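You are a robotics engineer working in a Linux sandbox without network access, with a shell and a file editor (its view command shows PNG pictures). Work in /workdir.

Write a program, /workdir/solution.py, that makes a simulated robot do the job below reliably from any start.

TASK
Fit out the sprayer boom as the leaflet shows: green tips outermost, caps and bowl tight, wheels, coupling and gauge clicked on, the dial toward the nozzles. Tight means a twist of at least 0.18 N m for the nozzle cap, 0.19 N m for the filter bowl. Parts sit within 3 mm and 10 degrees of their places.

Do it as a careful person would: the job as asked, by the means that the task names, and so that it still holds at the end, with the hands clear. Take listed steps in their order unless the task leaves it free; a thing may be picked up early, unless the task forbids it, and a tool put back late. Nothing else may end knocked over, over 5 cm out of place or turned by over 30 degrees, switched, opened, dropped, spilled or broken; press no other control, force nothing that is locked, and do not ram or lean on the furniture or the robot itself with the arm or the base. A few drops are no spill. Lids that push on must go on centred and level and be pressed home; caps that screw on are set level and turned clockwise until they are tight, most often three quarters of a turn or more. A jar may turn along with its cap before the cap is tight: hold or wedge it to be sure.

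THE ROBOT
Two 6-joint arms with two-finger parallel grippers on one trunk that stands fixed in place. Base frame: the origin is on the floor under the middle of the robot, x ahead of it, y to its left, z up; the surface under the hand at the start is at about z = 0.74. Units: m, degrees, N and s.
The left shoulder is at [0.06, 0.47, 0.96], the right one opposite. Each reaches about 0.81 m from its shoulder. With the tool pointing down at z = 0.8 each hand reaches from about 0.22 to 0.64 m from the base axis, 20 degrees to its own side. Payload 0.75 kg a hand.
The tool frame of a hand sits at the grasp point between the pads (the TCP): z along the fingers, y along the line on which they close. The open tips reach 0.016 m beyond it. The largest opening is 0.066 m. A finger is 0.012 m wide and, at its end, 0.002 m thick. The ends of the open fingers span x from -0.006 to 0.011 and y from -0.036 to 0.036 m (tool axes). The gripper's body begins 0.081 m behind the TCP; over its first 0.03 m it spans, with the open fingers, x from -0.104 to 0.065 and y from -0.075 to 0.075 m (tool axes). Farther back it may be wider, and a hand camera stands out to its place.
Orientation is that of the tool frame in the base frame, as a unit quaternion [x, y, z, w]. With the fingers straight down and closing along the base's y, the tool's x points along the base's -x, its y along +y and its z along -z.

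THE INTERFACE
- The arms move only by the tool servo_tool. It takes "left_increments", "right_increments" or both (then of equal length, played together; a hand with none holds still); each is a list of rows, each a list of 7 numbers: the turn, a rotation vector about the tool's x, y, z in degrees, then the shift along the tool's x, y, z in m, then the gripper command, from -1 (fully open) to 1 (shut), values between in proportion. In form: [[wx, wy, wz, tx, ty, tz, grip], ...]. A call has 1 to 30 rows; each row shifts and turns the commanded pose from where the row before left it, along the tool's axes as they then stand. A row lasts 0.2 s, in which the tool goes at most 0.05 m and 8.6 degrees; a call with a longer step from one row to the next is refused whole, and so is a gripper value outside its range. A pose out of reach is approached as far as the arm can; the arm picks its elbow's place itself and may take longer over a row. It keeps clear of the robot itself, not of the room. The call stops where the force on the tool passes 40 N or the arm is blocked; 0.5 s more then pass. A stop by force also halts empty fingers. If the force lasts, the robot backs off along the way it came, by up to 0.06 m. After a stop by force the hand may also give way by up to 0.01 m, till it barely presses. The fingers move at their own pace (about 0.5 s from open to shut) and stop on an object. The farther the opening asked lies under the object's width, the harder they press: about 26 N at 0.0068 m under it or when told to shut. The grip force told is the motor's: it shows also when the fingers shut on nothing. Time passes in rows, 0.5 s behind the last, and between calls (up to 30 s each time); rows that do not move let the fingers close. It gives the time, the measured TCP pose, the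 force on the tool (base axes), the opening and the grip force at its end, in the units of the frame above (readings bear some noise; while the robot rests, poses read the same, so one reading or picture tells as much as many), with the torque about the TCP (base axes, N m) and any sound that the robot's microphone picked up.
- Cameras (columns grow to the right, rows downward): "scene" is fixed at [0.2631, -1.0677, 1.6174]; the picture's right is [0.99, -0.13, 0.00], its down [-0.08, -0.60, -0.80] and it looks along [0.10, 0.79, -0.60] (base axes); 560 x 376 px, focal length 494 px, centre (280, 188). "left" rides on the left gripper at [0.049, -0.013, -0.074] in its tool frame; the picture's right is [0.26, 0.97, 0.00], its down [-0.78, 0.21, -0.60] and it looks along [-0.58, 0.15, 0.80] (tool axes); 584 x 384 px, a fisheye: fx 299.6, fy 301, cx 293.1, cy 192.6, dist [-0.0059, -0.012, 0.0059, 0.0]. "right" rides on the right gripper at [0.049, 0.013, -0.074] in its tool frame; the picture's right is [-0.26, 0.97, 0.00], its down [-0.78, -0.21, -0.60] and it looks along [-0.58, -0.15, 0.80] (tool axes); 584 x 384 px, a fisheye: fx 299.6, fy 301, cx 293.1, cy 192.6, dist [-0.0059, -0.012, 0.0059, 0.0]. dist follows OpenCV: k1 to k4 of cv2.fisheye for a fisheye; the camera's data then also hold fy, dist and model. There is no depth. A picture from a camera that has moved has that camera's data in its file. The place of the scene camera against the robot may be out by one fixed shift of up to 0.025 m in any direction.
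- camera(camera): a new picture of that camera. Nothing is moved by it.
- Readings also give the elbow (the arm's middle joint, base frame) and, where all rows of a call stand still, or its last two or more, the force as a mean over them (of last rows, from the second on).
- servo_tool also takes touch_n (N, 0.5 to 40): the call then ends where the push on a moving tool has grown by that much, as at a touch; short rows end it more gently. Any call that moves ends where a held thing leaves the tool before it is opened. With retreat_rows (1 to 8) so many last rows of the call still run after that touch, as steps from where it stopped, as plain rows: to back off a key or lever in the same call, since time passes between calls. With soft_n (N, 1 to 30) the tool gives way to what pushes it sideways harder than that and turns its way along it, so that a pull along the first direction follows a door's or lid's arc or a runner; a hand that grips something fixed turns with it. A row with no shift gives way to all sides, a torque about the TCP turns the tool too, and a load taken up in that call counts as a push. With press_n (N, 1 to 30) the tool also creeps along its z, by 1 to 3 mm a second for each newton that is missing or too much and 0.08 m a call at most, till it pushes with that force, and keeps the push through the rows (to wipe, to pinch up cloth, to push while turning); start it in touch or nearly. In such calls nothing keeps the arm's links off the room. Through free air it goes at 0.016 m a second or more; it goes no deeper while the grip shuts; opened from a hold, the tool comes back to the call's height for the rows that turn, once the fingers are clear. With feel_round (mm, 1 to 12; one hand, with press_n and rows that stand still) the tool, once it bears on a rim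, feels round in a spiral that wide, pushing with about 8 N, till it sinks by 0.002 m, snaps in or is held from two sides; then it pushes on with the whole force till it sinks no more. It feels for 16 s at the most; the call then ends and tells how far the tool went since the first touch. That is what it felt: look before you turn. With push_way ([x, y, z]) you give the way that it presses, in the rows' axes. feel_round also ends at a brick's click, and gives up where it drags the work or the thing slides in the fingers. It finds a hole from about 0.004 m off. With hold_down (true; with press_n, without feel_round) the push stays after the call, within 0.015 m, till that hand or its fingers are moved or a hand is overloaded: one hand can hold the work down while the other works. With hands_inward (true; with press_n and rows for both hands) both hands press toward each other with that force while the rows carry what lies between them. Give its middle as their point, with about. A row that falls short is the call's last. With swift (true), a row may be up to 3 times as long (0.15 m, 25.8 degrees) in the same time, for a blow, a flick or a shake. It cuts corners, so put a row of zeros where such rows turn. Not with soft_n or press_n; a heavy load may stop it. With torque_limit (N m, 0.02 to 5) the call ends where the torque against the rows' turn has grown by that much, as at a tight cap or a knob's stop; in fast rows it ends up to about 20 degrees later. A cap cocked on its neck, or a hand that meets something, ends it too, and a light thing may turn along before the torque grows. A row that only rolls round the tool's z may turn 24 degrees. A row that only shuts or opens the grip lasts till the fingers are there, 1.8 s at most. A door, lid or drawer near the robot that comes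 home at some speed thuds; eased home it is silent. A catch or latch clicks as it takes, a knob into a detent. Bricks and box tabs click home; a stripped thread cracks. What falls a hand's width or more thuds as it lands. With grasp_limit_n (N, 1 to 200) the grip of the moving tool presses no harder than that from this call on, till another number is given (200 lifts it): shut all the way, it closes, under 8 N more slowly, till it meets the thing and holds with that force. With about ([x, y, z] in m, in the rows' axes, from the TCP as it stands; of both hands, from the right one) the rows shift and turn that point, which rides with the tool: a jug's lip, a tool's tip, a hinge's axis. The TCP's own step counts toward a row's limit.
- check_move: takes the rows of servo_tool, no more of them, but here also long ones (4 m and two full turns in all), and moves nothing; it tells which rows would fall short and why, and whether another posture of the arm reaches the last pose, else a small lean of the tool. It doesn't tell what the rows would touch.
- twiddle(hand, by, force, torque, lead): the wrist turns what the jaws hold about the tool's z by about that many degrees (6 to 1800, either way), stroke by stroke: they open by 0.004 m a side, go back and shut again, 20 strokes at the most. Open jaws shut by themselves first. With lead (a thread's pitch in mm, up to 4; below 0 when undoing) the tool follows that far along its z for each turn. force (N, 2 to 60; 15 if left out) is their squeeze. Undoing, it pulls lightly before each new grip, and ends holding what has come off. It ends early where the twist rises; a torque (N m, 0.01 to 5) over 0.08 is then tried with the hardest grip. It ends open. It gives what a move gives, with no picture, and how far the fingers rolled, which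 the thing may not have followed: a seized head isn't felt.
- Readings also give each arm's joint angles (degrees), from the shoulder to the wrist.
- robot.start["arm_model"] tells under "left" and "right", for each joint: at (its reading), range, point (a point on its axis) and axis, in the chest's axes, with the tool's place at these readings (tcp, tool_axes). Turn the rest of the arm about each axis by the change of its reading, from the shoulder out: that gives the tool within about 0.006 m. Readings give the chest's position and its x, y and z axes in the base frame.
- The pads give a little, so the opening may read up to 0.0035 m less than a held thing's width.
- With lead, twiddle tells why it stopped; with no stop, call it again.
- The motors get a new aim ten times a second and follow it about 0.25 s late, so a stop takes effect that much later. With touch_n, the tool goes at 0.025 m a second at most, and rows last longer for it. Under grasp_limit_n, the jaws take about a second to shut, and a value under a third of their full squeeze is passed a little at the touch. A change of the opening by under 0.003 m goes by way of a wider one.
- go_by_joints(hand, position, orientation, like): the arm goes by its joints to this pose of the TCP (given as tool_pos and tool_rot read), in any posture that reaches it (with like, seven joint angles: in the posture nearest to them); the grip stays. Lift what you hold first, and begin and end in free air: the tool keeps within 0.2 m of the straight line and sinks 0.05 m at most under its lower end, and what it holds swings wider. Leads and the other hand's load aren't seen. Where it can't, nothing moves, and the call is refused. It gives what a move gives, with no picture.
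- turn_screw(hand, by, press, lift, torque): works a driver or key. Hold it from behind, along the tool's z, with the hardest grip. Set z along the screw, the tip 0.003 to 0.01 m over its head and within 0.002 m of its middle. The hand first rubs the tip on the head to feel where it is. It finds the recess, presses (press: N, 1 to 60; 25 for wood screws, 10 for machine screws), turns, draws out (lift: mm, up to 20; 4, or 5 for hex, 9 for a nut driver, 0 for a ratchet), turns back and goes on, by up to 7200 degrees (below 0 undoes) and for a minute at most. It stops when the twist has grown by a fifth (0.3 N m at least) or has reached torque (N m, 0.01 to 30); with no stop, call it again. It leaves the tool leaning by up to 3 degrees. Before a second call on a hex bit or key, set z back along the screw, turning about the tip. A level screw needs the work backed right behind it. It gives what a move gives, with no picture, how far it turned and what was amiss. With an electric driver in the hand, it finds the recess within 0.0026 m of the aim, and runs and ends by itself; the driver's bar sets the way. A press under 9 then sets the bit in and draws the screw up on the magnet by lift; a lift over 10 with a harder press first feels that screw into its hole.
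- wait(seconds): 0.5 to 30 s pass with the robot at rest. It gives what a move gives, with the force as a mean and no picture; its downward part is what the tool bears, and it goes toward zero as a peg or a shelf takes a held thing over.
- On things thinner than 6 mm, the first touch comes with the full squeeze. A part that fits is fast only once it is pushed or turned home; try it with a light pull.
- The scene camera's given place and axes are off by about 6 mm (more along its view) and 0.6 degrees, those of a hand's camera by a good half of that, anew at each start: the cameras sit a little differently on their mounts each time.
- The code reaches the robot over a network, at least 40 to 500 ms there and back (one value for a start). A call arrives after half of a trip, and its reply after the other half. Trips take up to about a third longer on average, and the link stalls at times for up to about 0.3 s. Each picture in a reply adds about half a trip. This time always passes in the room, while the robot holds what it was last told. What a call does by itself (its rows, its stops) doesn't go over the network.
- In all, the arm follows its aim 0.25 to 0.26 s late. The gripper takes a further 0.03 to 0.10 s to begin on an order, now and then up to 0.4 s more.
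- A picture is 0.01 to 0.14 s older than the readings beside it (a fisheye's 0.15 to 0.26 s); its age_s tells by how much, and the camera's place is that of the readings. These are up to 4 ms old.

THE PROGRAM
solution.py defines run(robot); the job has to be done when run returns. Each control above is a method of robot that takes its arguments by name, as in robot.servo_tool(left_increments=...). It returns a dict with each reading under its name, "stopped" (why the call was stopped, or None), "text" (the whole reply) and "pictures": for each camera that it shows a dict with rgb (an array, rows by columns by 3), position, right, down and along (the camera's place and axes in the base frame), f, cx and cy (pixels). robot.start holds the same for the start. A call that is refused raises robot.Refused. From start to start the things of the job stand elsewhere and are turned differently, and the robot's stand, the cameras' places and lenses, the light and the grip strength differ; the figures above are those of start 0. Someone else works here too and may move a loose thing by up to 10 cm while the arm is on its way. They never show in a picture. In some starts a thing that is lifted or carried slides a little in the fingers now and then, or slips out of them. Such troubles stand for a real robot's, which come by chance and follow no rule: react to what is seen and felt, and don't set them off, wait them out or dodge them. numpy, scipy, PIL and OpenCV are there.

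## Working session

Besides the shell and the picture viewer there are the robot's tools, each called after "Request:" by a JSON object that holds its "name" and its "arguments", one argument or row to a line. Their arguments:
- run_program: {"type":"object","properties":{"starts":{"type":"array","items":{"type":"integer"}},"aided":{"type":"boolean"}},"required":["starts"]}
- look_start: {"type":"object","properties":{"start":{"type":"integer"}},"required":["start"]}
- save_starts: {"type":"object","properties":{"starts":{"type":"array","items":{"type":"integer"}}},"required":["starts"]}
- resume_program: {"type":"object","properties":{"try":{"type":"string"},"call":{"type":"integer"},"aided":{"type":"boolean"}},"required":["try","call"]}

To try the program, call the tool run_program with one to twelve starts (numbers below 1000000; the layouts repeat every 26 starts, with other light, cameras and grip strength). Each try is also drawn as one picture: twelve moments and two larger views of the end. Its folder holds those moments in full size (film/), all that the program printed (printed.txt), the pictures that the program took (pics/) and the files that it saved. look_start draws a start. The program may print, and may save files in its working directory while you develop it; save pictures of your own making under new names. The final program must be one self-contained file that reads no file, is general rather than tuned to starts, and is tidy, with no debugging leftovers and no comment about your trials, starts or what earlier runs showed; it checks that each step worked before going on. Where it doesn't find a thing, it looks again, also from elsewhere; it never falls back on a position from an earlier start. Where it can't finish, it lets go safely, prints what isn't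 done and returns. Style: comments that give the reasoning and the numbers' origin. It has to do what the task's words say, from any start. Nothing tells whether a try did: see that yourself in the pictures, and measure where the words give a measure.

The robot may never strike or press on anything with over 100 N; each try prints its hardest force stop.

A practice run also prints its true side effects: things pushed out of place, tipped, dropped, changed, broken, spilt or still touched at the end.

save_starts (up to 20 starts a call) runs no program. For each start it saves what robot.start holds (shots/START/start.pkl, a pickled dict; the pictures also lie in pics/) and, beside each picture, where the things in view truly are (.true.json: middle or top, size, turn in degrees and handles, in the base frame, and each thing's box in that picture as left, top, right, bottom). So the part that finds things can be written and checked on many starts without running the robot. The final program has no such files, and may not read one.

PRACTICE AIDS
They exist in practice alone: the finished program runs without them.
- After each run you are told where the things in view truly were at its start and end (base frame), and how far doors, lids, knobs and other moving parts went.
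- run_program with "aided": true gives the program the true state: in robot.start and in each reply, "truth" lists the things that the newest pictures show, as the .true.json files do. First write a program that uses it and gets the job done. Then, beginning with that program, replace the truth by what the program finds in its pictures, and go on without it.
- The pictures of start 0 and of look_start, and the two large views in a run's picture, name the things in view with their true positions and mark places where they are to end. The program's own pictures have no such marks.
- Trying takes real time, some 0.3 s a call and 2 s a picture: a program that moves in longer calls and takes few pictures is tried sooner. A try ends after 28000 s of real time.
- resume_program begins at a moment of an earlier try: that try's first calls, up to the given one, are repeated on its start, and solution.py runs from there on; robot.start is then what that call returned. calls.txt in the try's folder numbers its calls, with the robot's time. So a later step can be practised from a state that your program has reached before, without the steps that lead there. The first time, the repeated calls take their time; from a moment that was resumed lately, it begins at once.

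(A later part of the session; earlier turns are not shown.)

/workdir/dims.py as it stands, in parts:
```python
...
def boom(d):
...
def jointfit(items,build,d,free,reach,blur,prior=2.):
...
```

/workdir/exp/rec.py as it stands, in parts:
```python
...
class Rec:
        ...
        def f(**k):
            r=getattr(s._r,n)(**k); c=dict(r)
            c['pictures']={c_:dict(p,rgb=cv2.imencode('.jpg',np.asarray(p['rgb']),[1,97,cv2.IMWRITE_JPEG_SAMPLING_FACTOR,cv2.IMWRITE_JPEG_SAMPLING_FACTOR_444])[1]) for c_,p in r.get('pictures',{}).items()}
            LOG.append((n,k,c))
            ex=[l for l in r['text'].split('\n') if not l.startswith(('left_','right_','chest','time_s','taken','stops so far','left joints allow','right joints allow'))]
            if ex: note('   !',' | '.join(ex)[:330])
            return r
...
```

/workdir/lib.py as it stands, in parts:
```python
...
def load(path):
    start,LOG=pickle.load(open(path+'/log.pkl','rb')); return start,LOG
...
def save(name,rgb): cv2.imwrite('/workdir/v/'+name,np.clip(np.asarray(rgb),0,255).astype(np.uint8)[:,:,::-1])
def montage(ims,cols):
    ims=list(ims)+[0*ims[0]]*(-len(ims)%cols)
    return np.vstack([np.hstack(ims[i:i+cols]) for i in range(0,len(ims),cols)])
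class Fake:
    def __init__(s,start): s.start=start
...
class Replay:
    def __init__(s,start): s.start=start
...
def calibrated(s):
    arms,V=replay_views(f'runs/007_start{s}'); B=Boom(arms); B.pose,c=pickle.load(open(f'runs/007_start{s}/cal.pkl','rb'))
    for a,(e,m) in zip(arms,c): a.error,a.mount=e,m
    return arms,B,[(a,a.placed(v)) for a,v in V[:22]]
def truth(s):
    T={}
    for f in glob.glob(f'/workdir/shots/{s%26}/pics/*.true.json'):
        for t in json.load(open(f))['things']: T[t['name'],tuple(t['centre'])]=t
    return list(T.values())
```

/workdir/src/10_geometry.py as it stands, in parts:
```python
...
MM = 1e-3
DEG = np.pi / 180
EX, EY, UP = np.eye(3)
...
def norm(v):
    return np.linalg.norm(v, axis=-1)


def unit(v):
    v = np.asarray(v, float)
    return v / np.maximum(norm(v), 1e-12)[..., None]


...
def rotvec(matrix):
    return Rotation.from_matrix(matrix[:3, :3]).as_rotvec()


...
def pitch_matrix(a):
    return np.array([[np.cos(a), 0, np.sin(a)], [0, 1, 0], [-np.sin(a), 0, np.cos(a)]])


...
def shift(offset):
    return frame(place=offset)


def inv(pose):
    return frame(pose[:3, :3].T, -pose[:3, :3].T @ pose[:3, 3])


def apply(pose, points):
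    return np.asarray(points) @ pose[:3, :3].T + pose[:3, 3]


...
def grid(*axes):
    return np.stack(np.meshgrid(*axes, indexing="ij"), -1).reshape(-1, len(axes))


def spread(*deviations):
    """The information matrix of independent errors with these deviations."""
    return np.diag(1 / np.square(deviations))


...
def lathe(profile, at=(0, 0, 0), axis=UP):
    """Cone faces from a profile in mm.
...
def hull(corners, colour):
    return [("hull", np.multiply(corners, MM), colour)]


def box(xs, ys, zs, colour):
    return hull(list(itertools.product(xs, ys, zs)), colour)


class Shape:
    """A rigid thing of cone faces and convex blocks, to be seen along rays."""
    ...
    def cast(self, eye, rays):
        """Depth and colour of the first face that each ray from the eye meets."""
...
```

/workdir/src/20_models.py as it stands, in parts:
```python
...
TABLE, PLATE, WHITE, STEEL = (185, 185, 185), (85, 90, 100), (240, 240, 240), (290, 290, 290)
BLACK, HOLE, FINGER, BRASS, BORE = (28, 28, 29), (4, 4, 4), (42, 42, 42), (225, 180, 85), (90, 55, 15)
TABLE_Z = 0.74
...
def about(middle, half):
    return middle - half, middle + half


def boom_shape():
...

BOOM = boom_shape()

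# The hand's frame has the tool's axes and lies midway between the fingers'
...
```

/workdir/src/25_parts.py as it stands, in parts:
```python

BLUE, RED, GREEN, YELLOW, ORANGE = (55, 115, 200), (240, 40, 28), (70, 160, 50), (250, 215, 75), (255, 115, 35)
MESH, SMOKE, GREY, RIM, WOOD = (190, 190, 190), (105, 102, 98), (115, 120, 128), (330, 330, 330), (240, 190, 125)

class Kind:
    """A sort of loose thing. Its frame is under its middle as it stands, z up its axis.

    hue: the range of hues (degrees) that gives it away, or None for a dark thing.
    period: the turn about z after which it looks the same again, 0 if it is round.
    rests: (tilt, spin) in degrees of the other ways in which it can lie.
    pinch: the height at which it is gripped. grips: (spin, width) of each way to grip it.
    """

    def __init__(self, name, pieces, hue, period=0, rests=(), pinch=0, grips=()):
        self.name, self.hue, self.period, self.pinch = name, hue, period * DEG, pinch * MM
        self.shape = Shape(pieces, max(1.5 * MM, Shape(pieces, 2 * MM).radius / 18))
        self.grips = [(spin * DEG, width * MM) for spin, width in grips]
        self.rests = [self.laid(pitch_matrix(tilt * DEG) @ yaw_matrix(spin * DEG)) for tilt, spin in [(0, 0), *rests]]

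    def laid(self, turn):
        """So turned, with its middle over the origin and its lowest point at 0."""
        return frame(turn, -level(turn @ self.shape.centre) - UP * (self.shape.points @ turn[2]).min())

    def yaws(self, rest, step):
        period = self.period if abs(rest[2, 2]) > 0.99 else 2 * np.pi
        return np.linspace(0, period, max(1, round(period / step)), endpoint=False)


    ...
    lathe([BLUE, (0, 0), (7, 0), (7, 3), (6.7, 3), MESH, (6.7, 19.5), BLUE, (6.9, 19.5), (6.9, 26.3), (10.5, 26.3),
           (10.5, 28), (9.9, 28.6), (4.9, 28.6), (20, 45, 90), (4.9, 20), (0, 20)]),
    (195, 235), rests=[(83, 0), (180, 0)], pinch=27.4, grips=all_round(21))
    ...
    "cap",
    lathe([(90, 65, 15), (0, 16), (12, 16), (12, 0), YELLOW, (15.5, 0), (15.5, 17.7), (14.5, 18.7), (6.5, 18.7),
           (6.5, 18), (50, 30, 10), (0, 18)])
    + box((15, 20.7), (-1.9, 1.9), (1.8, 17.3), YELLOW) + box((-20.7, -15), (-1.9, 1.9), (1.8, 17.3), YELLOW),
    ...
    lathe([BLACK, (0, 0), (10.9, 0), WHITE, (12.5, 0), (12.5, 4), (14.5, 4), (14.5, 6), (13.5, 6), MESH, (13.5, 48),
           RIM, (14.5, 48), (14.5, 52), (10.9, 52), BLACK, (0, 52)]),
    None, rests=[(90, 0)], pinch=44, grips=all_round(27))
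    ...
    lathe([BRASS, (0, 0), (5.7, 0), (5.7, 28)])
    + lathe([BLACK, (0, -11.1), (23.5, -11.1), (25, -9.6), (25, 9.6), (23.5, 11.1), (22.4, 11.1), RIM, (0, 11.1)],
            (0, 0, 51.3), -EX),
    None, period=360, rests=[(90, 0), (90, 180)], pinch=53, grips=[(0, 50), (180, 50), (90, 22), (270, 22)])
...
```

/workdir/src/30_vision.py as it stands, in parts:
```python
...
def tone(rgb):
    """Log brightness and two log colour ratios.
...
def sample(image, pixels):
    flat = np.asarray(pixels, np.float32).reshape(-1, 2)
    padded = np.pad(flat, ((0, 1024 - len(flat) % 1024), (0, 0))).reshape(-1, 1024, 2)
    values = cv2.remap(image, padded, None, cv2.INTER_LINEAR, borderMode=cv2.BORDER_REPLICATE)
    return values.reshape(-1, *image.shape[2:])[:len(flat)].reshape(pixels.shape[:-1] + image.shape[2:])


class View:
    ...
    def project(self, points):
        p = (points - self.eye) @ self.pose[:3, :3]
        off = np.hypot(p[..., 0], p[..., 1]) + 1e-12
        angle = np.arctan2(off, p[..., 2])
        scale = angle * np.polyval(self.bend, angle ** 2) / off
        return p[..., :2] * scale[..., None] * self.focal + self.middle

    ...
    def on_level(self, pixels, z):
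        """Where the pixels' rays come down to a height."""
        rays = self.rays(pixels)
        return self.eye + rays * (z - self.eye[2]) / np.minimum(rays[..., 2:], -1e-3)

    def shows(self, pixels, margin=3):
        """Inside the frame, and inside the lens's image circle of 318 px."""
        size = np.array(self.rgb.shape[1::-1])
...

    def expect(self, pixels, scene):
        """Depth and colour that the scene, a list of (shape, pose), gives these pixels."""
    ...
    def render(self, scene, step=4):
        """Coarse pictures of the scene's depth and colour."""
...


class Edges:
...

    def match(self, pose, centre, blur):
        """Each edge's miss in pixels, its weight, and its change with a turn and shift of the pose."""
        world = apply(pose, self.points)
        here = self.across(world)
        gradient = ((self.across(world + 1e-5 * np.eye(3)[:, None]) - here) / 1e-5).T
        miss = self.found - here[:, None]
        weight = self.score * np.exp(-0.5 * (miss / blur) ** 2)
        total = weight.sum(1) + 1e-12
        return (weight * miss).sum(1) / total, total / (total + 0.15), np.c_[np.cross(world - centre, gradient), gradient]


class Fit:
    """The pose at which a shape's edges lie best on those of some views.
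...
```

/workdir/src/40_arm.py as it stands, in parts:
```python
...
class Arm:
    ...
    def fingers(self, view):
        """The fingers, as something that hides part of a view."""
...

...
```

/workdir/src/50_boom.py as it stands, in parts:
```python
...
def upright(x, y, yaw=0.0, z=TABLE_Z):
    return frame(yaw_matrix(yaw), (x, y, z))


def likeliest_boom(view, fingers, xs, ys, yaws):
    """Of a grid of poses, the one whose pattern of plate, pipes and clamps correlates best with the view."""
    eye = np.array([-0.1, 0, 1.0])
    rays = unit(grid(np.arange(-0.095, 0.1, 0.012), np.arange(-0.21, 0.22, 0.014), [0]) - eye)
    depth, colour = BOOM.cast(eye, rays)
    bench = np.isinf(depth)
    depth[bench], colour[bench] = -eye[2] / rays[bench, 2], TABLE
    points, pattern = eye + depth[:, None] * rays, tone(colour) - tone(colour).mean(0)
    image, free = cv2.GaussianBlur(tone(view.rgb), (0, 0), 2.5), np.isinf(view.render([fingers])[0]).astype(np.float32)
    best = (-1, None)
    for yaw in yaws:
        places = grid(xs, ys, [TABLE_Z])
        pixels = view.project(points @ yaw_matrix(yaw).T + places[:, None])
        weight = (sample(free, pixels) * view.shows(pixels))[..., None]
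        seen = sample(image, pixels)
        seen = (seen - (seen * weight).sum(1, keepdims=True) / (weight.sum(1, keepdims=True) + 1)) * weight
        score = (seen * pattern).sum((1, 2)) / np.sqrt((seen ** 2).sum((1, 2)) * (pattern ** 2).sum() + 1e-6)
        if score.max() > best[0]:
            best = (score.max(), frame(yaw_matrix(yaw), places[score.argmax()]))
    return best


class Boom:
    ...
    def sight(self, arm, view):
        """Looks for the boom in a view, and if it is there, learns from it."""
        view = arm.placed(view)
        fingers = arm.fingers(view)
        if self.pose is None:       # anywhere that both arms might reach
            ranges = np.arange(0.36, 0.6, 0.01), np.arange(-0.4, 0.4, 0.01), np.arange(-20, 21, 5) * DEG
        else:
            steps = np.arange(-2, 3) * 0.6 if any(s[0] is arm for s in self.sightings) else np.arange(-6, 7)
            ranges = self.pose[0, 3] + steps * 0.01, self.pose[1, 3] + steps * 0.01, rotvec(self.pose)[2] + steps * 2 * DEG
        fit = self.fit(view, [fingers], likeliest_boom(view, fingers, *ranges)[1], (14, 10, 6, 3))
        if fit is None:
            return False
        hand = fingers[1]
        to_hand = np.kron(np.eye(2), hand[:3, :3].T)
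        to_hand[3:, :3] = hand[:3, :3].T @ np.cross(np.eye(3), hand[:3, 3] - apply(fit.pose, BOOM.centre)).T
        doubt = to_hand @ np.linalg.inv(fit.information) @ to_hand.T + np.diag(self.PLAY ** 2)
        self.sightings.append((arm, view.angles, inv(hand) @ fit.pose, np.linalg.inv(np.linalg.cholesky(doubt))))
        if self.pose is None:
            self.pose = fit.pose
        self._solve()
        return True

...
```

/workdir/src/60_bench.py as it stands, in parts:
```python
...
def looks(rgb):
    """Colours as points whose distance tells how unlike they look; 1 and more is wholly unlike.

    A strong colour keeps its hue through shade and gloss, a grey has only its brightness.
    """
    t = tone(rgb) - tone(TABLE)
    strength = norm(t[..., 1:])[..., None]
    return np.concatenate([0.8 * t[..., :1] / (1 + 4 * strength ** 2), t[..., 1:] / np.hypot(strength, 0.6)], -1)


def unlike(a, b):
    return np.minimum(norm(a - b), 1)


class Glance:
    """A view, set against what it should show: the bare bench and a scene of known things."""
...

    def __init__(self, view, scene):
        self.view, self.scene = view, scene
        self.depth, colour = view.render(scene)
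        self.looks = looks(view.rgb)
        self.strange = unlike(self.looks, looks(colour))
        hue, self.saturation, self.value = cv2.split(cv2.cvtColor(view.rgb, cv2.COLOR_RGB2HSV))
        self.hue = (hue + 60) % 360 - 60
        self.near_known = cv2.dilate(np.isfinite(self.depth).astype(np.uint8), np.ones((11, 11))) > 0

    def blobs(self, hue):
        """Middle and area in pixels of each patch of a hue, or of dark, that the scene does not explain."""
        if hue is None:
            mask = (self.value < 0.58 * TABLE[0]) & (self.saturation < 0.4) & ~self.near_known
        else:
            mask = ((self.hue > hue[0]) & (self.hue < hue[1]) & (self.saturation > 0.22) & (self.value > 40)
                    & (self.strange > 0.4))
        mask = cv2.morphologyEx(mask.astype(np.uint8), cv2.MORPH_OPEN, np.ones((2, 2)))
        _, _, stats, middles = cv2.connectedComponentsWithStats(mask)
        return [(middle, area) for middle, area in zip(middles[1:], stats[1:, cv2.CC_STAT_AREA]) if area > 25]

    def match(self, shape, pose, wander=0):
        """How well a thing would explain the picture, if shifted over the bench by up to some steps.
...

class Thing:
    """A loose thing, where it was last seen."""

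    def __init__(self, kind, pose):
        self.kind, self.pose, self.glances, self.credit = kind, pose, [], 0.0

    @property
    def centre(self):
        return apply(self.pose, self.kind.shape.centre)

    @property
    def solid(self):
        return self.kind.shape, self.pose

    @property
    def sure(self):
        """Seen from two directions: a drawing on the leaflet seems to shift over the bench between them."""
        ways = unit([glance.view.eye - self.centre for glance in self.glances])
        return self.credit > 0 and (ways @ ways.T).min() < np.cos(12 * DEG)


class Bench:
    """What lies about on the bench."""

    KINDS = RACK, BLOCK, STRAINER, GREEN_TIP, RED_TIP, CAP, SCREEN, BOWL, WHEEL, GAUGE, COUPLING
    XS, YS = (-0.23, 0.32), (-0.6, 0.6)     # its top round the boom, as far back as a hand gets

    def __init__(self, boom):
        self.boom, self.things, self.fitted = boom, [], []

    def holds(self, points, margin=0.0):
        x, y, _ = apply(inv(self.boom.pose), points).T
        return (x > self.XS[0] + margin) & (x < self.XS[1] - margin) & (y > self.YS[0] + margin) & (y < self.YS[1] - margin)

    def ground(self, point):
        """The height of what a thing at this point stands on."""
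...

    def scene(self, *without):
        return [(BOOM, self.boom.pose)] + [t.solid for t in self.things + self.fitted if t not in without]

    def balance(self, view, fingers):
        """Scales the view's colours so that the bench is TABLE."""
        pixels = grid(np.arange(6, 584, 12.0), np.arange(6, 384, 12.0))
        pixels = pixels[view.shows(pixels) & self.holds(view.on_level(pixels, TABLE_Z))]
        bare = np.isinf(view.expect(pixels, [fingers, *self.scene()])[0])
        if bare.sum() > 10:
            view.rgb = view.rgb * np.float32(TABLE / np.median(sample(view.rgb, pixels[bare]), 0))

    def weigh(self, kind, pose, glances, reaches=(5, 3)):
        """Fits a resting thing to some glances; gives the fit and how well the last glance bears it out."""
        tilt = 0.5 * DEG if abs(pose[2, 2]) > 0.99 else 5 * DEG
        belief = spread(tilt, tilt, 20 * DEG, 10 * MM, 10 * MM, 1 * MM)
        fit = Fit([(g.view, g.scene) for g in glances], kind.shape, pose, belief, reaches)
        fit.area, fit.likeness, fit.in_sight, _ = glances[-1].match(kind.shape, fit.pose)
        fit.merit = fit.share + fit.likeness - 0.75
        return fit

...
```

View /workdir/v/a.png

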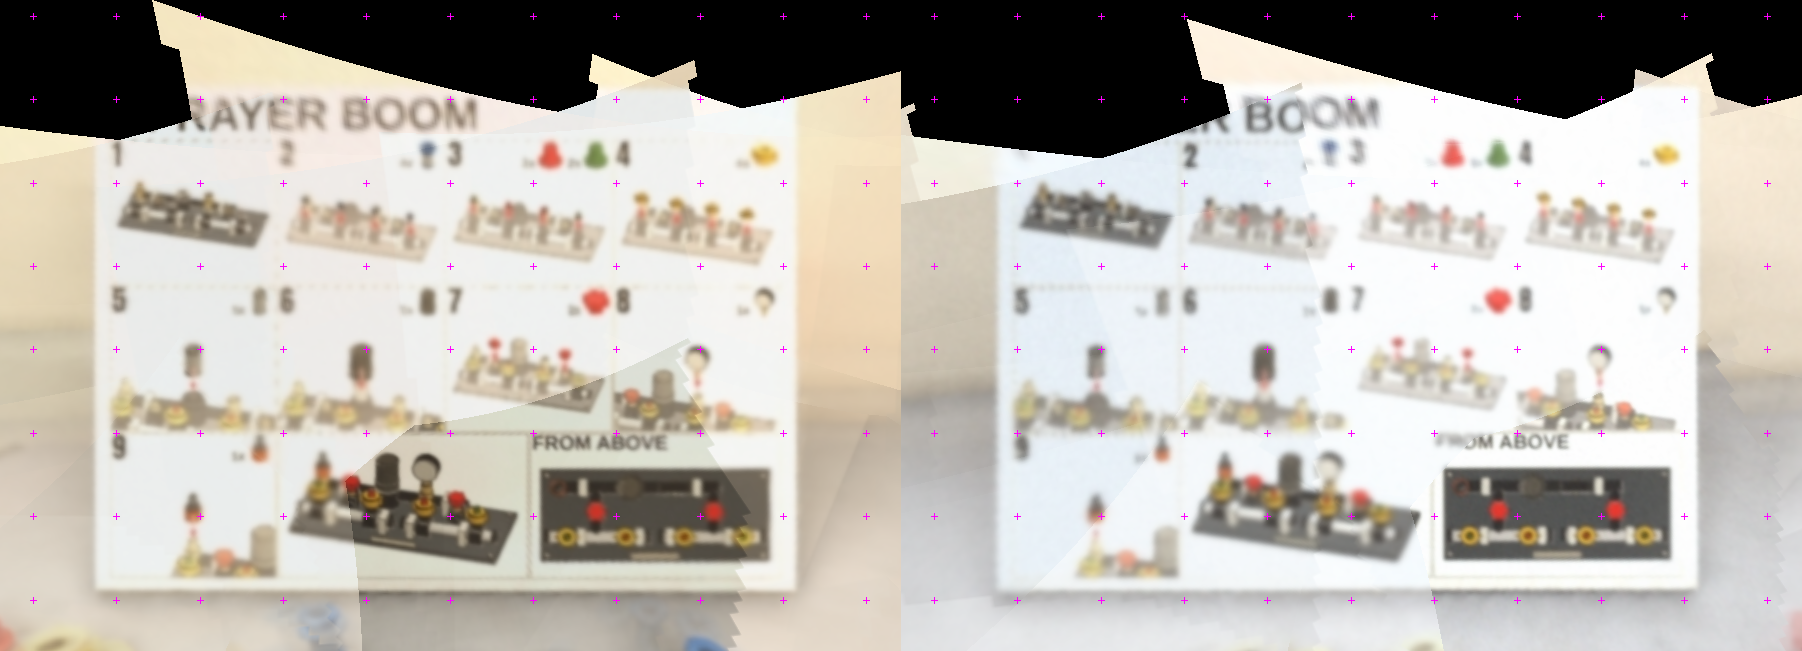

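```bash
cd /workdir; cat > edit.py <<'E'
def sub(f,a,b):
    s=open(f).read(); assert s.count(a)==1,(f,a,s.count(a)); open(f,'w').write(s.replace(a,b))
def span(f,a,b,new):
    "replace from a up to (not including) b; b None = end"
    s=open(f).read(); assert s.count(a)==1,(f,a,s.count(a)); i=s.index(a); j=s.index(b,i+1) if b else len(s); open(f,'w').write(s[:i]+new+s[j:])
import glob
G,M,P,V,A,B,BE=[glob.glob('/workdir/src/%d*'%n)[0] for n in(10,20,25,30,40,50,60)]
PL,J='/workdir/src/70_plan.py','/workdir/src/80_job.py'
E
python3 - <<'E'
from edit import *
sub(M,'''BOOM = boom_shape()
''','''def leaflet_shape():
    """An A3 sheet that leans back by 30 degrees, with the two dark drawings of its last row."""
    def sheet(corners, front, colour):
        return hull(np.array([(x, y, z) for y, z in corners for x in (front, 1)]) @ pitch_matrix(30 * DEG).T, colour)

    return Shape(sheet(itertools.product(about(0, 210), (6, 308)), 0, STEEL)
                 + sheet(itertools.product((-194, -56), (23, 79)), -0.1, PLATE)
                 + sheet(((95, 39), (79, 68), (-43, 53), (-35, 21)), -0.1, PLATE), 6 * MM)


BOOM, LEAFLET = boom_shape(), leaflet_shape()
''')
span(B,'def likeliest_boom','    best = (-1','''def likeliest(shape, view, others, xs, ys, yaws):
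    """Of a grid of poses on the bench, the one where a large thing's pattern correlates best with the view."""
    eye, low, high = np.array([-0.1, 0, 2.0]), shape.points.min(0) - 18 * MM, shape.points.max(0) + 18 * MM
    rays = unit(grid(np.linspace(low[0], high[0], 17), np.linspace(low[1], high[1], 31), [0]) - eye)
    depth, colour = shape.cast(eye, rays)
    bench = np.isinf(depth)
    depth[bench], colour[bench] = -eye[2] / rays[bench, 2], TABLE
    points, pattern = eye + depth[:, None] * rays, tone(colour) - tone(colour).mean(0)
    image, free = cv2.GaussianBlur(tone(view.rgb), (0, 0), 2.5), np.float32(np.isinf(view.render(others)[0]))
''')
sub(B,'    return best\n','    return best[1]\n')
sub(B,'likeliest_boom(view, fingers, *ranges)[1]','likeliest(BOOM, view, [fingers], *ranges)')
span(BE,'    t = tone(rgb) - tone(TABLE)','def unlike','''    rgb = np.minimum(rgb, 255)
    chroma = tone(rgb)[..., 1:]
    strength = norm(chroma)[..., None]
    bright = 1.3 * (rgb.mean(-1, keepdims=True) / TABLE[0] - 1)
    return np.concatenate([bright / (1 + 4 * strength ** 2), chroma / np.hypot(strength, 0.7)], -1)


''')
span(BE,'    def __init__(self, view, scene):','    def match','''    def __init__(self, view, scene):
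        self.view, self.scene = view, scene
        self.depth, self.colour = view.render(scene)
        self.looks = looks(view.rgb)
        self.strange = unlike(self.looks, looks(self.colour))

    def blobs(self, hue, known):
        """The middle of each patch of a hue, or of dark, that neither the scene nor a known thing explains."""
        tint, saturation, value = cv2.split(cv2.cvtColor(self.view.rgb, cv2.COLOR_RGB2HSV))
        if hue is None:
            mask, explained = (value < 0.58 * TABLE[0]) & (saturation < 0.4), np.isfinite(self.depth)
        else:
            mask = ((tint - hue[0]) % 360 < hue[1] - hue[0]) & (saturation > 0.22) & (value > 40)
            explained = np.ptp(self.colour, axis=-1) > 40
        explained = cv2.dilate(np.uint8(explained | np.isfinite(self.view.render(known)[0])), np.ones((11, 11)))
        mask = cv2.morphologyEx(np.uint8(mask & (explained == 0)), cv2.MORPH_OPEN, np.ones((3, 3)))
        _, _, stats, middles = cv2.connectedComponentsWithStats(mask)
        areas = stats[:, cv2.CC_STAT_AREA]
        return [middles[i] for i in np.argsort(-areas) if i > 0 and areas[i] > 20]

''')
sub(BE,'self.boom, self.things, self.fitted = boom, [], []','self.boom, self.leaflet, self.things, self.fitted = boom, [], [], []')
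span(BE,'    def scene(','    def balance','''    def fixtures(self):
        return [(BOOM, self.boom.pose), *self.leaflet, *(thing.solid for thing in self.fitted)]

    def loose(self, but=None):
        return [thing.solid for thing in self.things if thing is not but]

    def find_leaflet(self, view, fingers):
        others, (x, y) = [fingers, *self.fixtures()], self.boom.pose[:2, 3]
        pose = likeliest(LEAFLET, view, others, x + np.arange(0.12, 0.33, 0.01), y + np.arange(-0.3, 0.3, 0.015),
                         np.arange(-20, 21, 5) * DEG)
        fit = Fit([(view, others)], LEAFLET, pose, spread(0.5 * DEG, 0.5 * DEG, 4 * DEG, 12 * MM, 12 * MM, 2 * MM), (12, 6, 3))
        if fit.share > 0.4 and fit.count > 60:
            self.leaflet = [(LEAFLET, fit.pose)]
        return fit

''')
sub(BE,'[fingers, *self.scene()]','[fingers, *self.fixtures(), *self.loose()]')
E
cat > b10.py <<'E'
from lib import *
R=pickle.load(open('r1.pkl','rb'))+pickle.load(open('r2.pkl','rb')); K={k.name:k for k in Bench.KINDS}; acc={}; sc={}
for s in (1,2,5,12,17,18,4,25):
    arms,B,V=calibrated(s); be=Bench(B); o=[]
    for i in (2,3,13,14,4,15):
        be.leaflet=[]; f=be.find_leaflet(V[i][1],V[i][0].fingers(V[i][1])); p=inv(B.pose)@f.pose; o.append('%.2f %d (%d %d %d)'%(f.share,f.count,*p[:2,3]/MM,rotvec(p)[2]/DEG))
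    print(s,*o,sep=' | ')
    for vi,(a,v) in enumerate(V):
        L=[r for r in R if r['s']==s and r['vi']==vi and r['tilt']<5 and r['share']>.45 and r['sight']>.9]
        if not L: continue
        fg=a.fingers(v); be.balance(v,fg); g=Glance(v,[fg,*be.fixtures()])
        for r in L:
            k=K[r['k']]; f=max((be.weigh(k,upright(*r['c'][:2],y,be.ground(r['c'])),[g]) for y in k.yaws(np.eye(4),30*DEG)),key=lambda f:f.merit)
            sc.setdefault(k.name,[]).append((f.share,f.likeness))
            c=apply(f.pose,k.shape.centre); px=v.project(c)+330*k.shape.radius/norm(c-v.eye)*g.DISC; d,col=v.expect(px,[(k.shape,f.pose)])
            for cc,o in zip(col[np.isfinite(d)].astype(int),sample(v.rgb,px)[np.isfinite(d)]): acc.setdefault(k.name,{}).setdefault(tuple(cc.tolist()),[]).append(o)
for n,d in acc.items():
    print(n,len(sc[n]),np.percentile(sc[n],[10,50,90],axis=0).T.ravel()); tot=sum(map(len,d.values()))
    for c,o in d.items():
        if len(o)>.05*tot: print('     ',c,int(100*len(o)/tot),np.percentile(o,[20,50,80],axis=0).astype(int).tolist())
E
export OMP_NUM_THREADS=1; time python3 b10.py
```

```text
1 | 0.44 10 (209 -24 -14) | 0.15 10 (153 46 -17) | 0.69 83 (217 -32 -4) | 0.65 71 (217 -33 -4) | 0.16 3 (137 257 21) | 0.74 32 (215 -33 -4)
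2 | 0.44 20 (227 -37 5) | 0.47 17 (223 -36 2) | 0.68 82 (224 -38 1) | 0.69 74 (223 -39 1) | 0.01 0 (301 284 18) | 0.19 15 (333 -168 2)
5 | 0.63 63 (194 112 -1) | 0.61 59 (193 112 -1) | 0.73 42 (194 112 0) | 0.68 32 (196 112 -1) | 0.07 7 (132 -23 21) | 0.00 0 (319 -285 9)
12 | 0.46 21 (225 -2 6) | 0.44 13 (223 -2 4) | 0.57 69 (222 -4 2) | 0.64 77 (220 -5 2) | 0.00 0 (319 240 -19) | 0.60 22 (228 -3 0)
17 | 0.66 80 (223 111 -10) | 0.66 80 (223 111 -9) | 0.06 6 (314 -157 -11) | 0.08 10 (339 -159 3) | 0.53 24 (220 114 -10) | 0.00 0 (311 -297 15)
18 | 0.43 15 (218 90 -7) | 0.45 16 (224 87 0) | 0.67 78 (226 85 1) | 0.68 70 (224 86 2) | 0.02 0 (318 285 -9) | 0.09 6 (326 -51 7)
4 | 0.03 3 (323 296 -22) | 0.45 19 (137 -74 20) | 0.63 81 (189 -79 2) | 0.59 51 (189 -78 1) | 0.66 18 (135 229 20) | 0.74 46 (189 -79 2)
25 | 0.52 36 (223 -32 -2) | 0.51 29 (224 -30 -1) | 0.62 69 (224 -31 -1) | 0.67 61 (224 -31 -1) | 0.02 2 (333 279 21) | 0.05 3 (319 -184 9)
strainer 95 [0.53 0.6  0.63 0.4  0.52 0.59]
      (48, 102, 177) 6 [[76, 108, 156], [105, 133, 177], [129, 154, 196]]
      (55, 115, 200) 36 [[76, 119, 179], [89, 133, 194], [107, 146, 212]]
      (12, 27, 55) 9 [[28, 54, 97], [42, 75, 126], [57, 94, 152]]
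      (34, 71, 124) 16 [[64, 80, 102], [89, 100, 123], [123, 133, 152]]
      (117, 117, 117) 30 [[85, 87, 91], [96, 97, 100], [109, 110, 114]]
cap 66 [0.5  0.59 0.68 0.22 0.45 0.63]
      (250, 215, 75) 40 [[197, 198, 115], [210, 218, 140], [220, 228, 163]]
      (222, 191, 66) 6 [[189, 178, 82], [199, 191, 108], [210, 205, 137]]
      (50, 30, 10) 8 [[60, 39, 7], [92, 75, 27], [131, 121, 59]]
      (155, 133, 46) 43 [[119, 92, 23], [139, 112, 43], [164, 138, 77]]
rack 43 [0.64 0.76 0.8  0.26 0.47 0.7 ]
      (240, 190, 125) 87 [[189, 170, 117], [206, 182, 133], [216, 197, 151]]
      (148, 117, 77) 12 [[84, 60, 36], [99, 73, 48], [126, 104, 82]]
green tip 36 [0.49 0.58 0.62 0.21 0.31 0.5 ]
      (43, 99, 31) 44 [[50, 74, 31], [66, 92, 45], [87, 113, 70]]
      (70, 160, 50) 43 [[78, 108, 56], [96, 128, 73], [120, 156, 97]]
      (61, 140, 44) 11 [[91, 125, 67], [111, 147, 84], [135, 167, 114]]
valve wheel 57 [0.51 0.59 0.68 0.5  0.74 0.82]
      (240, 40, 28) 70 [[199, 77, 62], [208, 90, 79], [228, 109, 102]]
      (148, 24, 17) 29 [[122, 26, 16], [152, 40, 32], [176, 65, 57]]
filter screen 10 [0.52 0.57 0.6  0.44 0.51 0.57]
      (204, 204, 204) 6 [[151, 150, 148], [173, 175, 177], [189, 193, 197]]
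      (330, 330, 330) 11 [[179, 186, 189], [195, 202, 207], [209, 215, 220]]
      (117, 117, 117) 59 [[99, 98, 98], [107, 106, 105], [116, 115, 114]]
      (28, 28, 29) 14 [[38, 36, 34], [86, 87, 89], [136, 141, 145]]
      (148, 148, 148) 5 [[133, 128, 126], [146, 146, 148], [159, 158, 162]]
block 34 [0.5  0.61 0.65 0.29 0.59 0.76]
      (148, 117, 77) 30 [[114, 85, 53], [132, 102, 69], [158, 135, 105]]
      (240, 190, 125) 69 [[202, 175, 118], [208, 188, 134], [223, 202, 152]]
filter bowl 19 [0.51 0.56 0.64 0.39 0.62 0.8 ]
      (65, 63, 60) 55 [[59, 55, 50], [71, 67, 61], [87, 83, 76]]
      (91, 89, 85) 13 [[99, 94, 84], [112, 107, 96], [131, 126, 117]]
      (105, 102, 98) 29 [[117, 112, 101], [126, 120, 109], [145, 139, 128]]
gauge 14 [0.66 0.75 0.77 0.49 0.57 0.75]
      (17, 17, 17) 91 [[21, 20, 19], [32, 29, 26], [61, 59, 55]]
      (139, 111, 52) 7 [[98, 86, 53], [110, 100, 64], [124, 108, 76]]
coupling 19 [0.49 0.55 0.58 0.41 0.5  0.56]
      (115, 120, 128) 16 [[99, 96, 96], [124, 121, 125], [141, 138, 142]]
      (255, 115, 35) 10 [[149, 90, 55], [166, 108, 71], [180, 132, 112]]
      (80, 83, 89) 13 [[93, 94, 98], [112, 114, 118], [130, 132, 136]]
      (158, 71, 21) 37 [[123, 61, 23], [145, 76, 33], [167, 93, 59]]
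      (71, 74, 79) 21 [[90, 79, 70], [108, 95, 94], [124, 115, 118]]
red tip 9 [0.5  0.51 0.56 0.68 0.78 0.97]
      (148, 24, 17) 47 [[104, 14, 5], [145, 28, 18], [168, 56, 47]]
      (240, 40, 28) 41 [[141, 35, 25], [177, 51, 41], [197, 82, 72]]
      (211, 35, 24) 10 [[174, 43, 32], [186, 62, 50], [202, 87, 79]]
real	1m28.339s
user	1m28.738s
sys	0m1.813s
```

```bash
cd /workdir; python3 - <<'E'
from edit import *
span(P,'BLUE, RED, GREEN','class Kind','''BLUE, RED, GREEN, YELLOW, ORANGE = (75, 125, 198), (218, 60, 48), (90, 140, 65), (232, 188, 58), (228, 115, 48)
MESH, SMOKE, GREY, RIM, WOOD = (170, 170, 172), (118, 112, 102), (142, 144, 150), (275, 275, 275), (208, 180, 128)


''')
sub(P,'(20, 45, 90)','(35, 65, 120)')
sub(P,'''(15.5, 17.7), (14.5, 18.7), (6.5, 18.7),
           (6.5, 18), (50, 30, 10), (0, 18)])''','''(15.5, 17.7), (228, 210, 105),
           (14.5, 18.7), (6.5, 18.7), (6.5, 18), (65, 45, 15), (0, 18)])''')
sub(P,'+ lathe([BLACK, (0, -11.1), (23.5, -11.1), (25, -9.6), (25, 9.6), (23.5, 11.1), (22.4, 11.1), RIM, (0, 11.1)],\n            (0, 0, 51.3), -EX),','+ lathe([FINGER, (0, -11.1), (23.5, -11.1), (25, -9.6), (25, 9.6), (23.5, 11.1), (22.4, 11.1), STEEL, (0, 11.1)],\n            (0, 0, 51.3), -EX),')
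sub(P,'(10.9, 52), BLACK','(10.9, 52), FINGER')
span(BE,'    def blobs','    def match','''    def cover(self, shape, pose):
        """Marks what a known thing explains."""
        if self.view.shows(self.view.project(apply(pose, shape.centre)), -150):
            cv2.fillConvexPoly(self.covered, cv2.convexHull(np.int32(self.view.project(apply(pose, shape.points)))), 1)

    def blobs(self, hue):
        """The middle of each unexplained patch of a hue, or of dark; the largest first."""
        tint, saturation, value = cv2.split(cv2.cvtColor(self.view.rgb, cv2.COLOR_RGB2HSV))
        if hue is None:
            mask, explained = (value < 0.58 * TABLE[0]) & (saturation < 0.4), np.isfinite(self.depth)
        else:
            mask = ((tint - hue[0]) % 360 < hue[1] - hue[0]) & (saturation > 0.22) & (value > 40)
            explained = abs(self.colour[..., 0] - self.colour[..., 2]) > 20
        explained = cv2.dilate(self.covered | explained, np.ones((11, 11)))
        mask = cv2.morphologyEx(np.uint8(mask & (explained == 0)), cv2.MORPH_OPEN, np.ones((3, 3)))
        _, _, stats, middles = cv2.connectedComponentsWithStats(mask)
        areas = stats[:, cv2.CC_STAT_AREA]
        return [middles[i] for i in np.argsort(-areas) if i > 0 and areas[i] > 20]

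''')
sub(BE,'looks(self.colour))\n','looks(self.colour))\n        self.covered = np.zeros(self.depth.shape, np.uint8)\n')
span(BE,'class Thing','class Bench','''class Thing:
    """A loose thing, where it was last seen."""

    def __init__(self, kind, pose):
        self.kind, self.pose = kind, pose
        self.eyes, self.credit, self.doubt = [], 0, np.inf

    @property
    def centre(self):
        return apply(self.pose, self.kind.shape.centre)

    @property
    def solid(self):
        return self.kind.shape, self.pose

    @property
    def sure(self):
        """Seen at the same place from two directions, as no chance likeness would be."""
        ways = unit(np.array(self.eyes) - self.centre)
        return self.credit > 1 and (ways @ ways.T).min() < np.cos(10 * DEG)

    def seen(self, view, fit):
        self.eyes.append(view.eye)
        self.credit = min(self.credit + 1, 4)
        doubt = norm(view.eye - self.centre) / fit.in_sight ** 2
        if doubt < self.doubt:
            self.pose, self.doubt = fit.pose, doubt


''')
sub(BE,'self.boom, self.leaflet, self.things, self.fitted = boom, [], [], []','self.boom, self.things, self.fitted = boom, [], []\n        self.leaflet, self.leaflet_edges = [], 0')
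sub(BE,'''        if fit.share > 0.4 and fit.count > 60:
            self.leaflet = [(LEAFLET, fit.pose)]
        return fit
''','''        if fit.share > 0.5 and fit.count > max(35, self.leaflet_edges):
            self.leaflet, self.leaflet_edges = [(LEAFLET, fit.pose)], fit.count
''')
span(BE,'    def weigh',None,'''    def glance(self, view, fingers):
        self.balance(view, fingers)
        return Glance(view, [fingers, *self.fixtures()])

    def weigh(self, kind, pose, glance, but=None):
        """Fits a resting thing to a glance; the fit also tells how well the picture bears it out."""
        tilt = 0.5 * DEG if abs(pose[2, 2]) > 0.99 else 5 * DEG
        belief = spread(tilt, tilt, 20 * DEG, 10 * MM, 10 * MM, 1 * MM)
        fit = Fit([(glance.view, glance.scene + self.loose(but))], kind.shape, pose, belief, (5, 3))
        fit.area, fit.likeness, fit.in_sight, _ = glance.match(kind.shape, fit.pose)
        # Things that are there give about 0.6 of their edges and 0.5 of their colours.
        fit.good = fit.share > 0.35 and fit.share + fit.likeness > 0.75 and fit.in_sight > 0.4
        fit.kind, fit.merit = kind, fit.area * fit.share
        return fit

    def identify(self, glance, pixel, kinds, lying, but=None):
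        """Fits of the kinds, standing or also lying, that could explain the picture round a pixel; the best first."""
        ground = self.ground(glance.view.on_level(pixel, TABLE_Z + 20 * MM))
        guesses = []
        for kind in kinds:
            for rest in kind.rests if kind in lying else kind.rests[:1]:
                place = glance.view.on_level(pixel, ground + apply(rest, kind.shape.centre)[2])
                matches = [glance.match(kind.shape, upright(*place[:2], yaw, ground) @ rest, 4)
                           for yaw in kind.yaws(rest, 22 * DEG)]
                guesses += [(area, kind, pose) for area, likeness, _, pose
                            in sorted(matches, key=lambda match: -match[0])[:2] if likeness > 0.15]
        guesses.sort(key=lambda guess: -guess[0])
        fits = [self.weigh(kind, pose, glance, but) for area, kind, pose in guesses[:6] if area > 0.6 * guesses[0][0]]
        return sorted((fit for fit in fits if fit.good), key=lambda fit: -fit.merit)

    def notice(self, glance, lying=()):
        """Confirms or doubts the known things that a glance should show, and adds new ones."""
        view = glance.view
        for thing in self.things:
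            if norm(thing.centre - view.eye) < self.SIGHT and view.shows(view.project(thing.centre)):
                _, likeness, in_sight, pose = glance.match(*thing.solid, 3)
                fit = self.weigh(thing.kind, pose, glance, thing) if likeness > 0.15 else None
                if fit and fit.good:
                    thing.seen(view, fit)
                elif likeness < 0.15 and glance.match(*thing.solid)[2] > 0.8:
                    thing.credit -= 1
            glance.cover(*thing.solid)
        self.things = [thing for thing in self.things if thing.credit > 0]
        for hue in dict.fromkeys(kind.hue for kind in self.KINDS):
            for pixel in glance.blobs(hue):
                place = view.on_level(pixel, TABLE_Z + 30 * MM)
                column, row = pixel.round().astype(int)
                if (self.holds(place) and not glance.covered[row, column]
                        and norm(place - view.eye) < min(self.SIGHT, glance.depth[row, column] + 15 * MM)):
                    for fit in self.identify(glance, pixel, [k for k in self.KINDS if k.hue == hue], lying)[:1]:
                        self.things.append(Thing(fit.kind, fit.pose))
                        self.things[-1].seen(view, fit)
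                        glance.cover(*self.things[-1].solid)
''')
sub(BE,"as far back as a hand gets\n","as far back as a hand gets\n    SIGHT = 0.55                            # beyond this a tip is under 11 px across\n")
E
cat >> lib.py <<'E'
NAMES={'nozzle strainer':'strainer','green spray tip':'green tip','red spray tip':'red tip','nozzle cap':'cap','pressure gauge':'gauge','hose coupling':'coupling','gauge block':'block'}
E
cat > b7.py <<'E'
from lib import *
from collections import Counter
for s in map(int,sys.argv[1:]):
    arms,B,V=calibrated(s); be=Bench(B); T=truth(s); t0=time.time()
    for i in (2,13,3,14):
        if be.leaflet_edges<60: be.find_leaflet(V[i][1],V[i][0].fingers(V[i][1]))
    for vi,(a,v) in enumerate(V): be.notice(be.glance(v,a.fingers(v)))
    print(s,round(time.time()-t0),[sum(t.sure and t.kind is k for t in be.things) for k in be.KINDS],'unsure',[(t.kind.name,t.credit,t.centre[:2]) for t in be.things if not t.sure])
    E=[]
    for t in T:
        c=min((x for x in be.things if x.kind.name==NAMES.get(t['name'],t['name'])),key=lambda x:norm(x.centre-t['centre']),default=None)
        if c is None or norm(c.centre-t['centre'])>.015: print('   missed',t['name'],t['centre'])
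        else: E.append((c.centre-t['centre'])/MM)
    print('   err',np.mean(E,0),np.std(E,0))
E
export OMP_NUM_THREADS=1; (python3 b7.py 1 2 5 12 > o1.txt 2>&1 & python3 b7.py 17 18 4 25 > o2.txt 2>&1; wait; cat o1.txt o2.txt)
```

```text
1 23 [2, 1, 4, 2, 2, 4, 1, 1, 2, 1, 1] unsure []
   err [-2.67 -6.64  0.74] [2.92 1.69 1.15]
2 18 [2, 2, 4, 2, 2, 3, 1, 1, 2, 1, 1] unsure [('filter screen', 1, array([ 0.35, -0.25])), ('cap', 1, array([0.3 , 0.29]))]
   err [-5.39  1.16  0.44] [0.98 0.98 0.79]
5 21 [9, 1, 4, 1, 2, 4, 1, 1, 2, 1, 1] unsure [('green tip', 1, array([0.49, 0.33])), ('rack', 1, array([ 0.25, -0.63]))]
   err [-2.98  1.2   0.66] [0.81 0.76 1.27]
12 17 [2, 2, 4, 2, 2, 2, 1, 1, 2, 1, 1] unsure [('cap', 1, array([ 0.33, -0.03]))]
   missed nozzle cap [0.319, -0.128, 0.749]
   err [ 0.38 -0.16  0.44] [1.54 0.88 0.9 ]
17 21 [2, 1, 3, 1, 2, 4, 1, 1, 2, 1, 1] unsure [('strainer', 1, array([0.38, 0.43])), ('green tip', 1, array([0.29, 0.52]))]
   err [-0.62 -1.29  0.49] [1.65 1.32 0.92]
18 17 [2, 1, 4, 1, 2, 4, 1, 1, 2, 0, 1] unsure [('green tip', 1, array([ 0.27, -0.03])), ('gauge', 1, array([ 0.7 , -0.31]))]
   err [-3.34 -4.55  0.58] [1.49 0.77 1.  ]
4 20 [2, 1, 4, 2, 2, 3, 1, 1, 2, 1, 1] unsure [('cap', 1, array([0.28, 0.06]))]
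   missed red spray tip [0.549, 0.049, 0.761]
   err [3.07 3.03 0.31] [1.53 0.8  0.61]
25 23 [2, 1, 3, 2, 2, 1, 1, 1, 2, 1, 1] unsure [('rack', 1, array([0.4, 0.4])), ('cap', 1, array([0.32, 0.5 ])), ('cap', 1, array([0.31, 0.06])), ('cap', 1, array([0.26, 0.32]))]
   missed nozzle strainer [0.452, 0.308, 0.754]
   err [-2.12  5.78  0.42] [3.76 2.4  0.89]
```

```bash
cd /workdir; cat > b11.py <<'E'
from lib import *
ims=[]
for s in (5,2,12):
    arms,B,V=calibrated(s); be=Bench(B)
    for i in (2,13,3,14):
        if be.leaflet_edges<60: be.find_leaflet(V[i][1],V[i][0].fingers(V[i][1]))
    for vi,(a,v) in enumerate(V):
        old=list(be.things); g=be.glance(v,a.fingers(v)); be.notice(g); n=[t for t in be.things if t not in old and t.kind in(RACK,BLOCK)]
        im=v.rgb.clip(0,255).astype(np.uint8)
        for t in n:
            f=be.weigh(t.kind,t.pose,g,t); print(s,vi,t.kind.name,apply(inv(B.pose),t.centre),np.array([f.share,f.likeness,f.in_sight,f.count]))
            for p in v.project(apply(t.pose,t.kind.shape.points)): cv2.circle(im,tuple(p.astype(int)),1,(255,0,0))
        if n and vi>2: ims.append(im[::-1,::-1])
save('a.png',montage(ims[:3],3))
E
export OMP_NUM_THREADS=1; python3 b11.py
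```

```text
5 1 rack [0.06 0.32 0.01] [ 0.78  0.61  1.   73.18]
5 1 rack [0.06 0.36 0.01] [ 0.61  0.42  1.   63.67]
5 1 rack [0.06 0.33 0.01] [ 0.77  0.62  1.   76.88]
5 1 rack [0.06 0.3  0.01] [ 0.63  0.41  0.99 67.07]
5 1 rack [0.06 0.32 0.01] [ 0.79  0.59  1.   74.  ]
5 1 rack [0.06 0.34 0.01] [ 0.73  0.56  1.   72.65]
5 2 rack [0.06 0.32 0.01] [ 0.7   0.68  0.78 33.75]
5 2 rack [0.06 0.33 0.01] [ 0.73  0.67  0.78 54.35]
5 3 rack [-0.02  0.32  0.01] [ 0.31  0.52  1.   44.21]
5 3 block [ 0.06 -0.35  0.01] [ 0.56  0.83  0.8  62.77]
5 18 rack [-0.22 -0.65  0.01] [ 0.49  0.35  0.56 33.77]
2 0 block [-0.02  0.28  0.01] [ 0.43  0.74  0.4  34.96]
2 1 rack [0.06 0.33 0.01] [  0.81   0.8    1.   104.43]
2 1 rack [-0.02  0.34  0.01] [ 0.44  0.42  0.95 35.22]
2 8 block [ 0.06 -0.36  0.01] [ 0.64  0.81  0.71 70.06]
12 1 rack [0.06 0.33 0.01] [ 0.77  0.79  0.79 83.41]
12 2 rack [-0.02  0.32  0.01] [ 0.51  0.43  0.81 53.55]
12 10 block [ 0.06 -0.36  0.01] [ 0.56  0.82  0.96 82.28]
12 11 block [ 0.05 -0.37  0.01] [ 0.66  0.61  0.63 51.84]
```

```bash
cd /workdir; cat > b12.py <<'E'
from pdims import *
P=np.array([[*st['left_tool_pos'],*st['right_tool_pos']] for s in range(26) for st in [pickle.load(open(f'shots/{s}/start.pkl','rb'))]]); print(P.min(0),P.max(0),(P[:,1]-P[:,4]).min())
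C=[calibrated(s) for s in(2,5,12)]
def wood(d): return Shape(box((-d['a'],d['a']),(-d['b'],d['b']),(0,d['h']),WOOD),4.013*MM)
for xy,d in(((.06,.325),dict(a=25,b=90,h=16)),((-.023,.325),dict(a=25,b=90,h=16)),((.06,-.36),dict(a=32,b=38,h=26))):
    items=[]
    for arms,B,V in C:
        for a,v in V:
            T=B.pose@shift([*xy,0])
            if v.shows(v.project(T[:3,3]),30) and norm(T[:3,3]-v.eye)<.45: Bench(B).balance(v,a.fingers(v)); items.append(dict(views=[(v,[a.fingers(v)])],pose=T,belief=spread(.3*DEG,.3*DEG,3*DEG,5*MM,5*MM,.5*MM)))
    for r in((10,6),(6,),(4,),(3,)): jointfit(items,wood,d,list(d),r,r[-1]/2,prior=4)
    print(d)
E
export OMP_NUM_THREADS=1; python3 b12.py | grep -v rms; python3 - <<'E'
import pickle,numpy as np
np.set_printoptions(suppress=True,precision=1)
import glob
for f in glob.glob('/workdir/runs/006_start*/log.pkl'):
    for e in pickle.load(open(f,'rb')):
        if e[0]=='press' and e[1]>0: print(e[1],e[2][:3,3]*1e3,e[3][:3,3]*1e3)
E
```

```text
[ 0.26 -0.01  0.98  0.26 -0.38  0.98] [ 0.44  0.36  1.1   0.38 -0.02  1.11] 0.2072
{'a': 25.10341901667348, 'b': 90.11071842680231, 'h': 15.62702318508361}
{'a': 26.101171872915927, 'b': 90.21228391789577, 'h': 13.522875761635994}
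{'a': 35.43453280590224, 'b': 40.48102023061709, 'h': 20.615802268018413}
1 [ 580. -280.  730.] [ 587.7 -281.8  772. ]
2 [ 580. -280.  750.] [ 581.1 -284.   773.4]
2 [ 580. -280.  735.] [ 585.8 -282.3  773.8]
3 [ 580. -280.  735.] [ 586.6 -282.   755.5]
4 [ 580. -280.  735.] [ 586.6 -282.   755.5]
5 [ 580. -280.  765.] [ 582.  -283.4  762.8]
```

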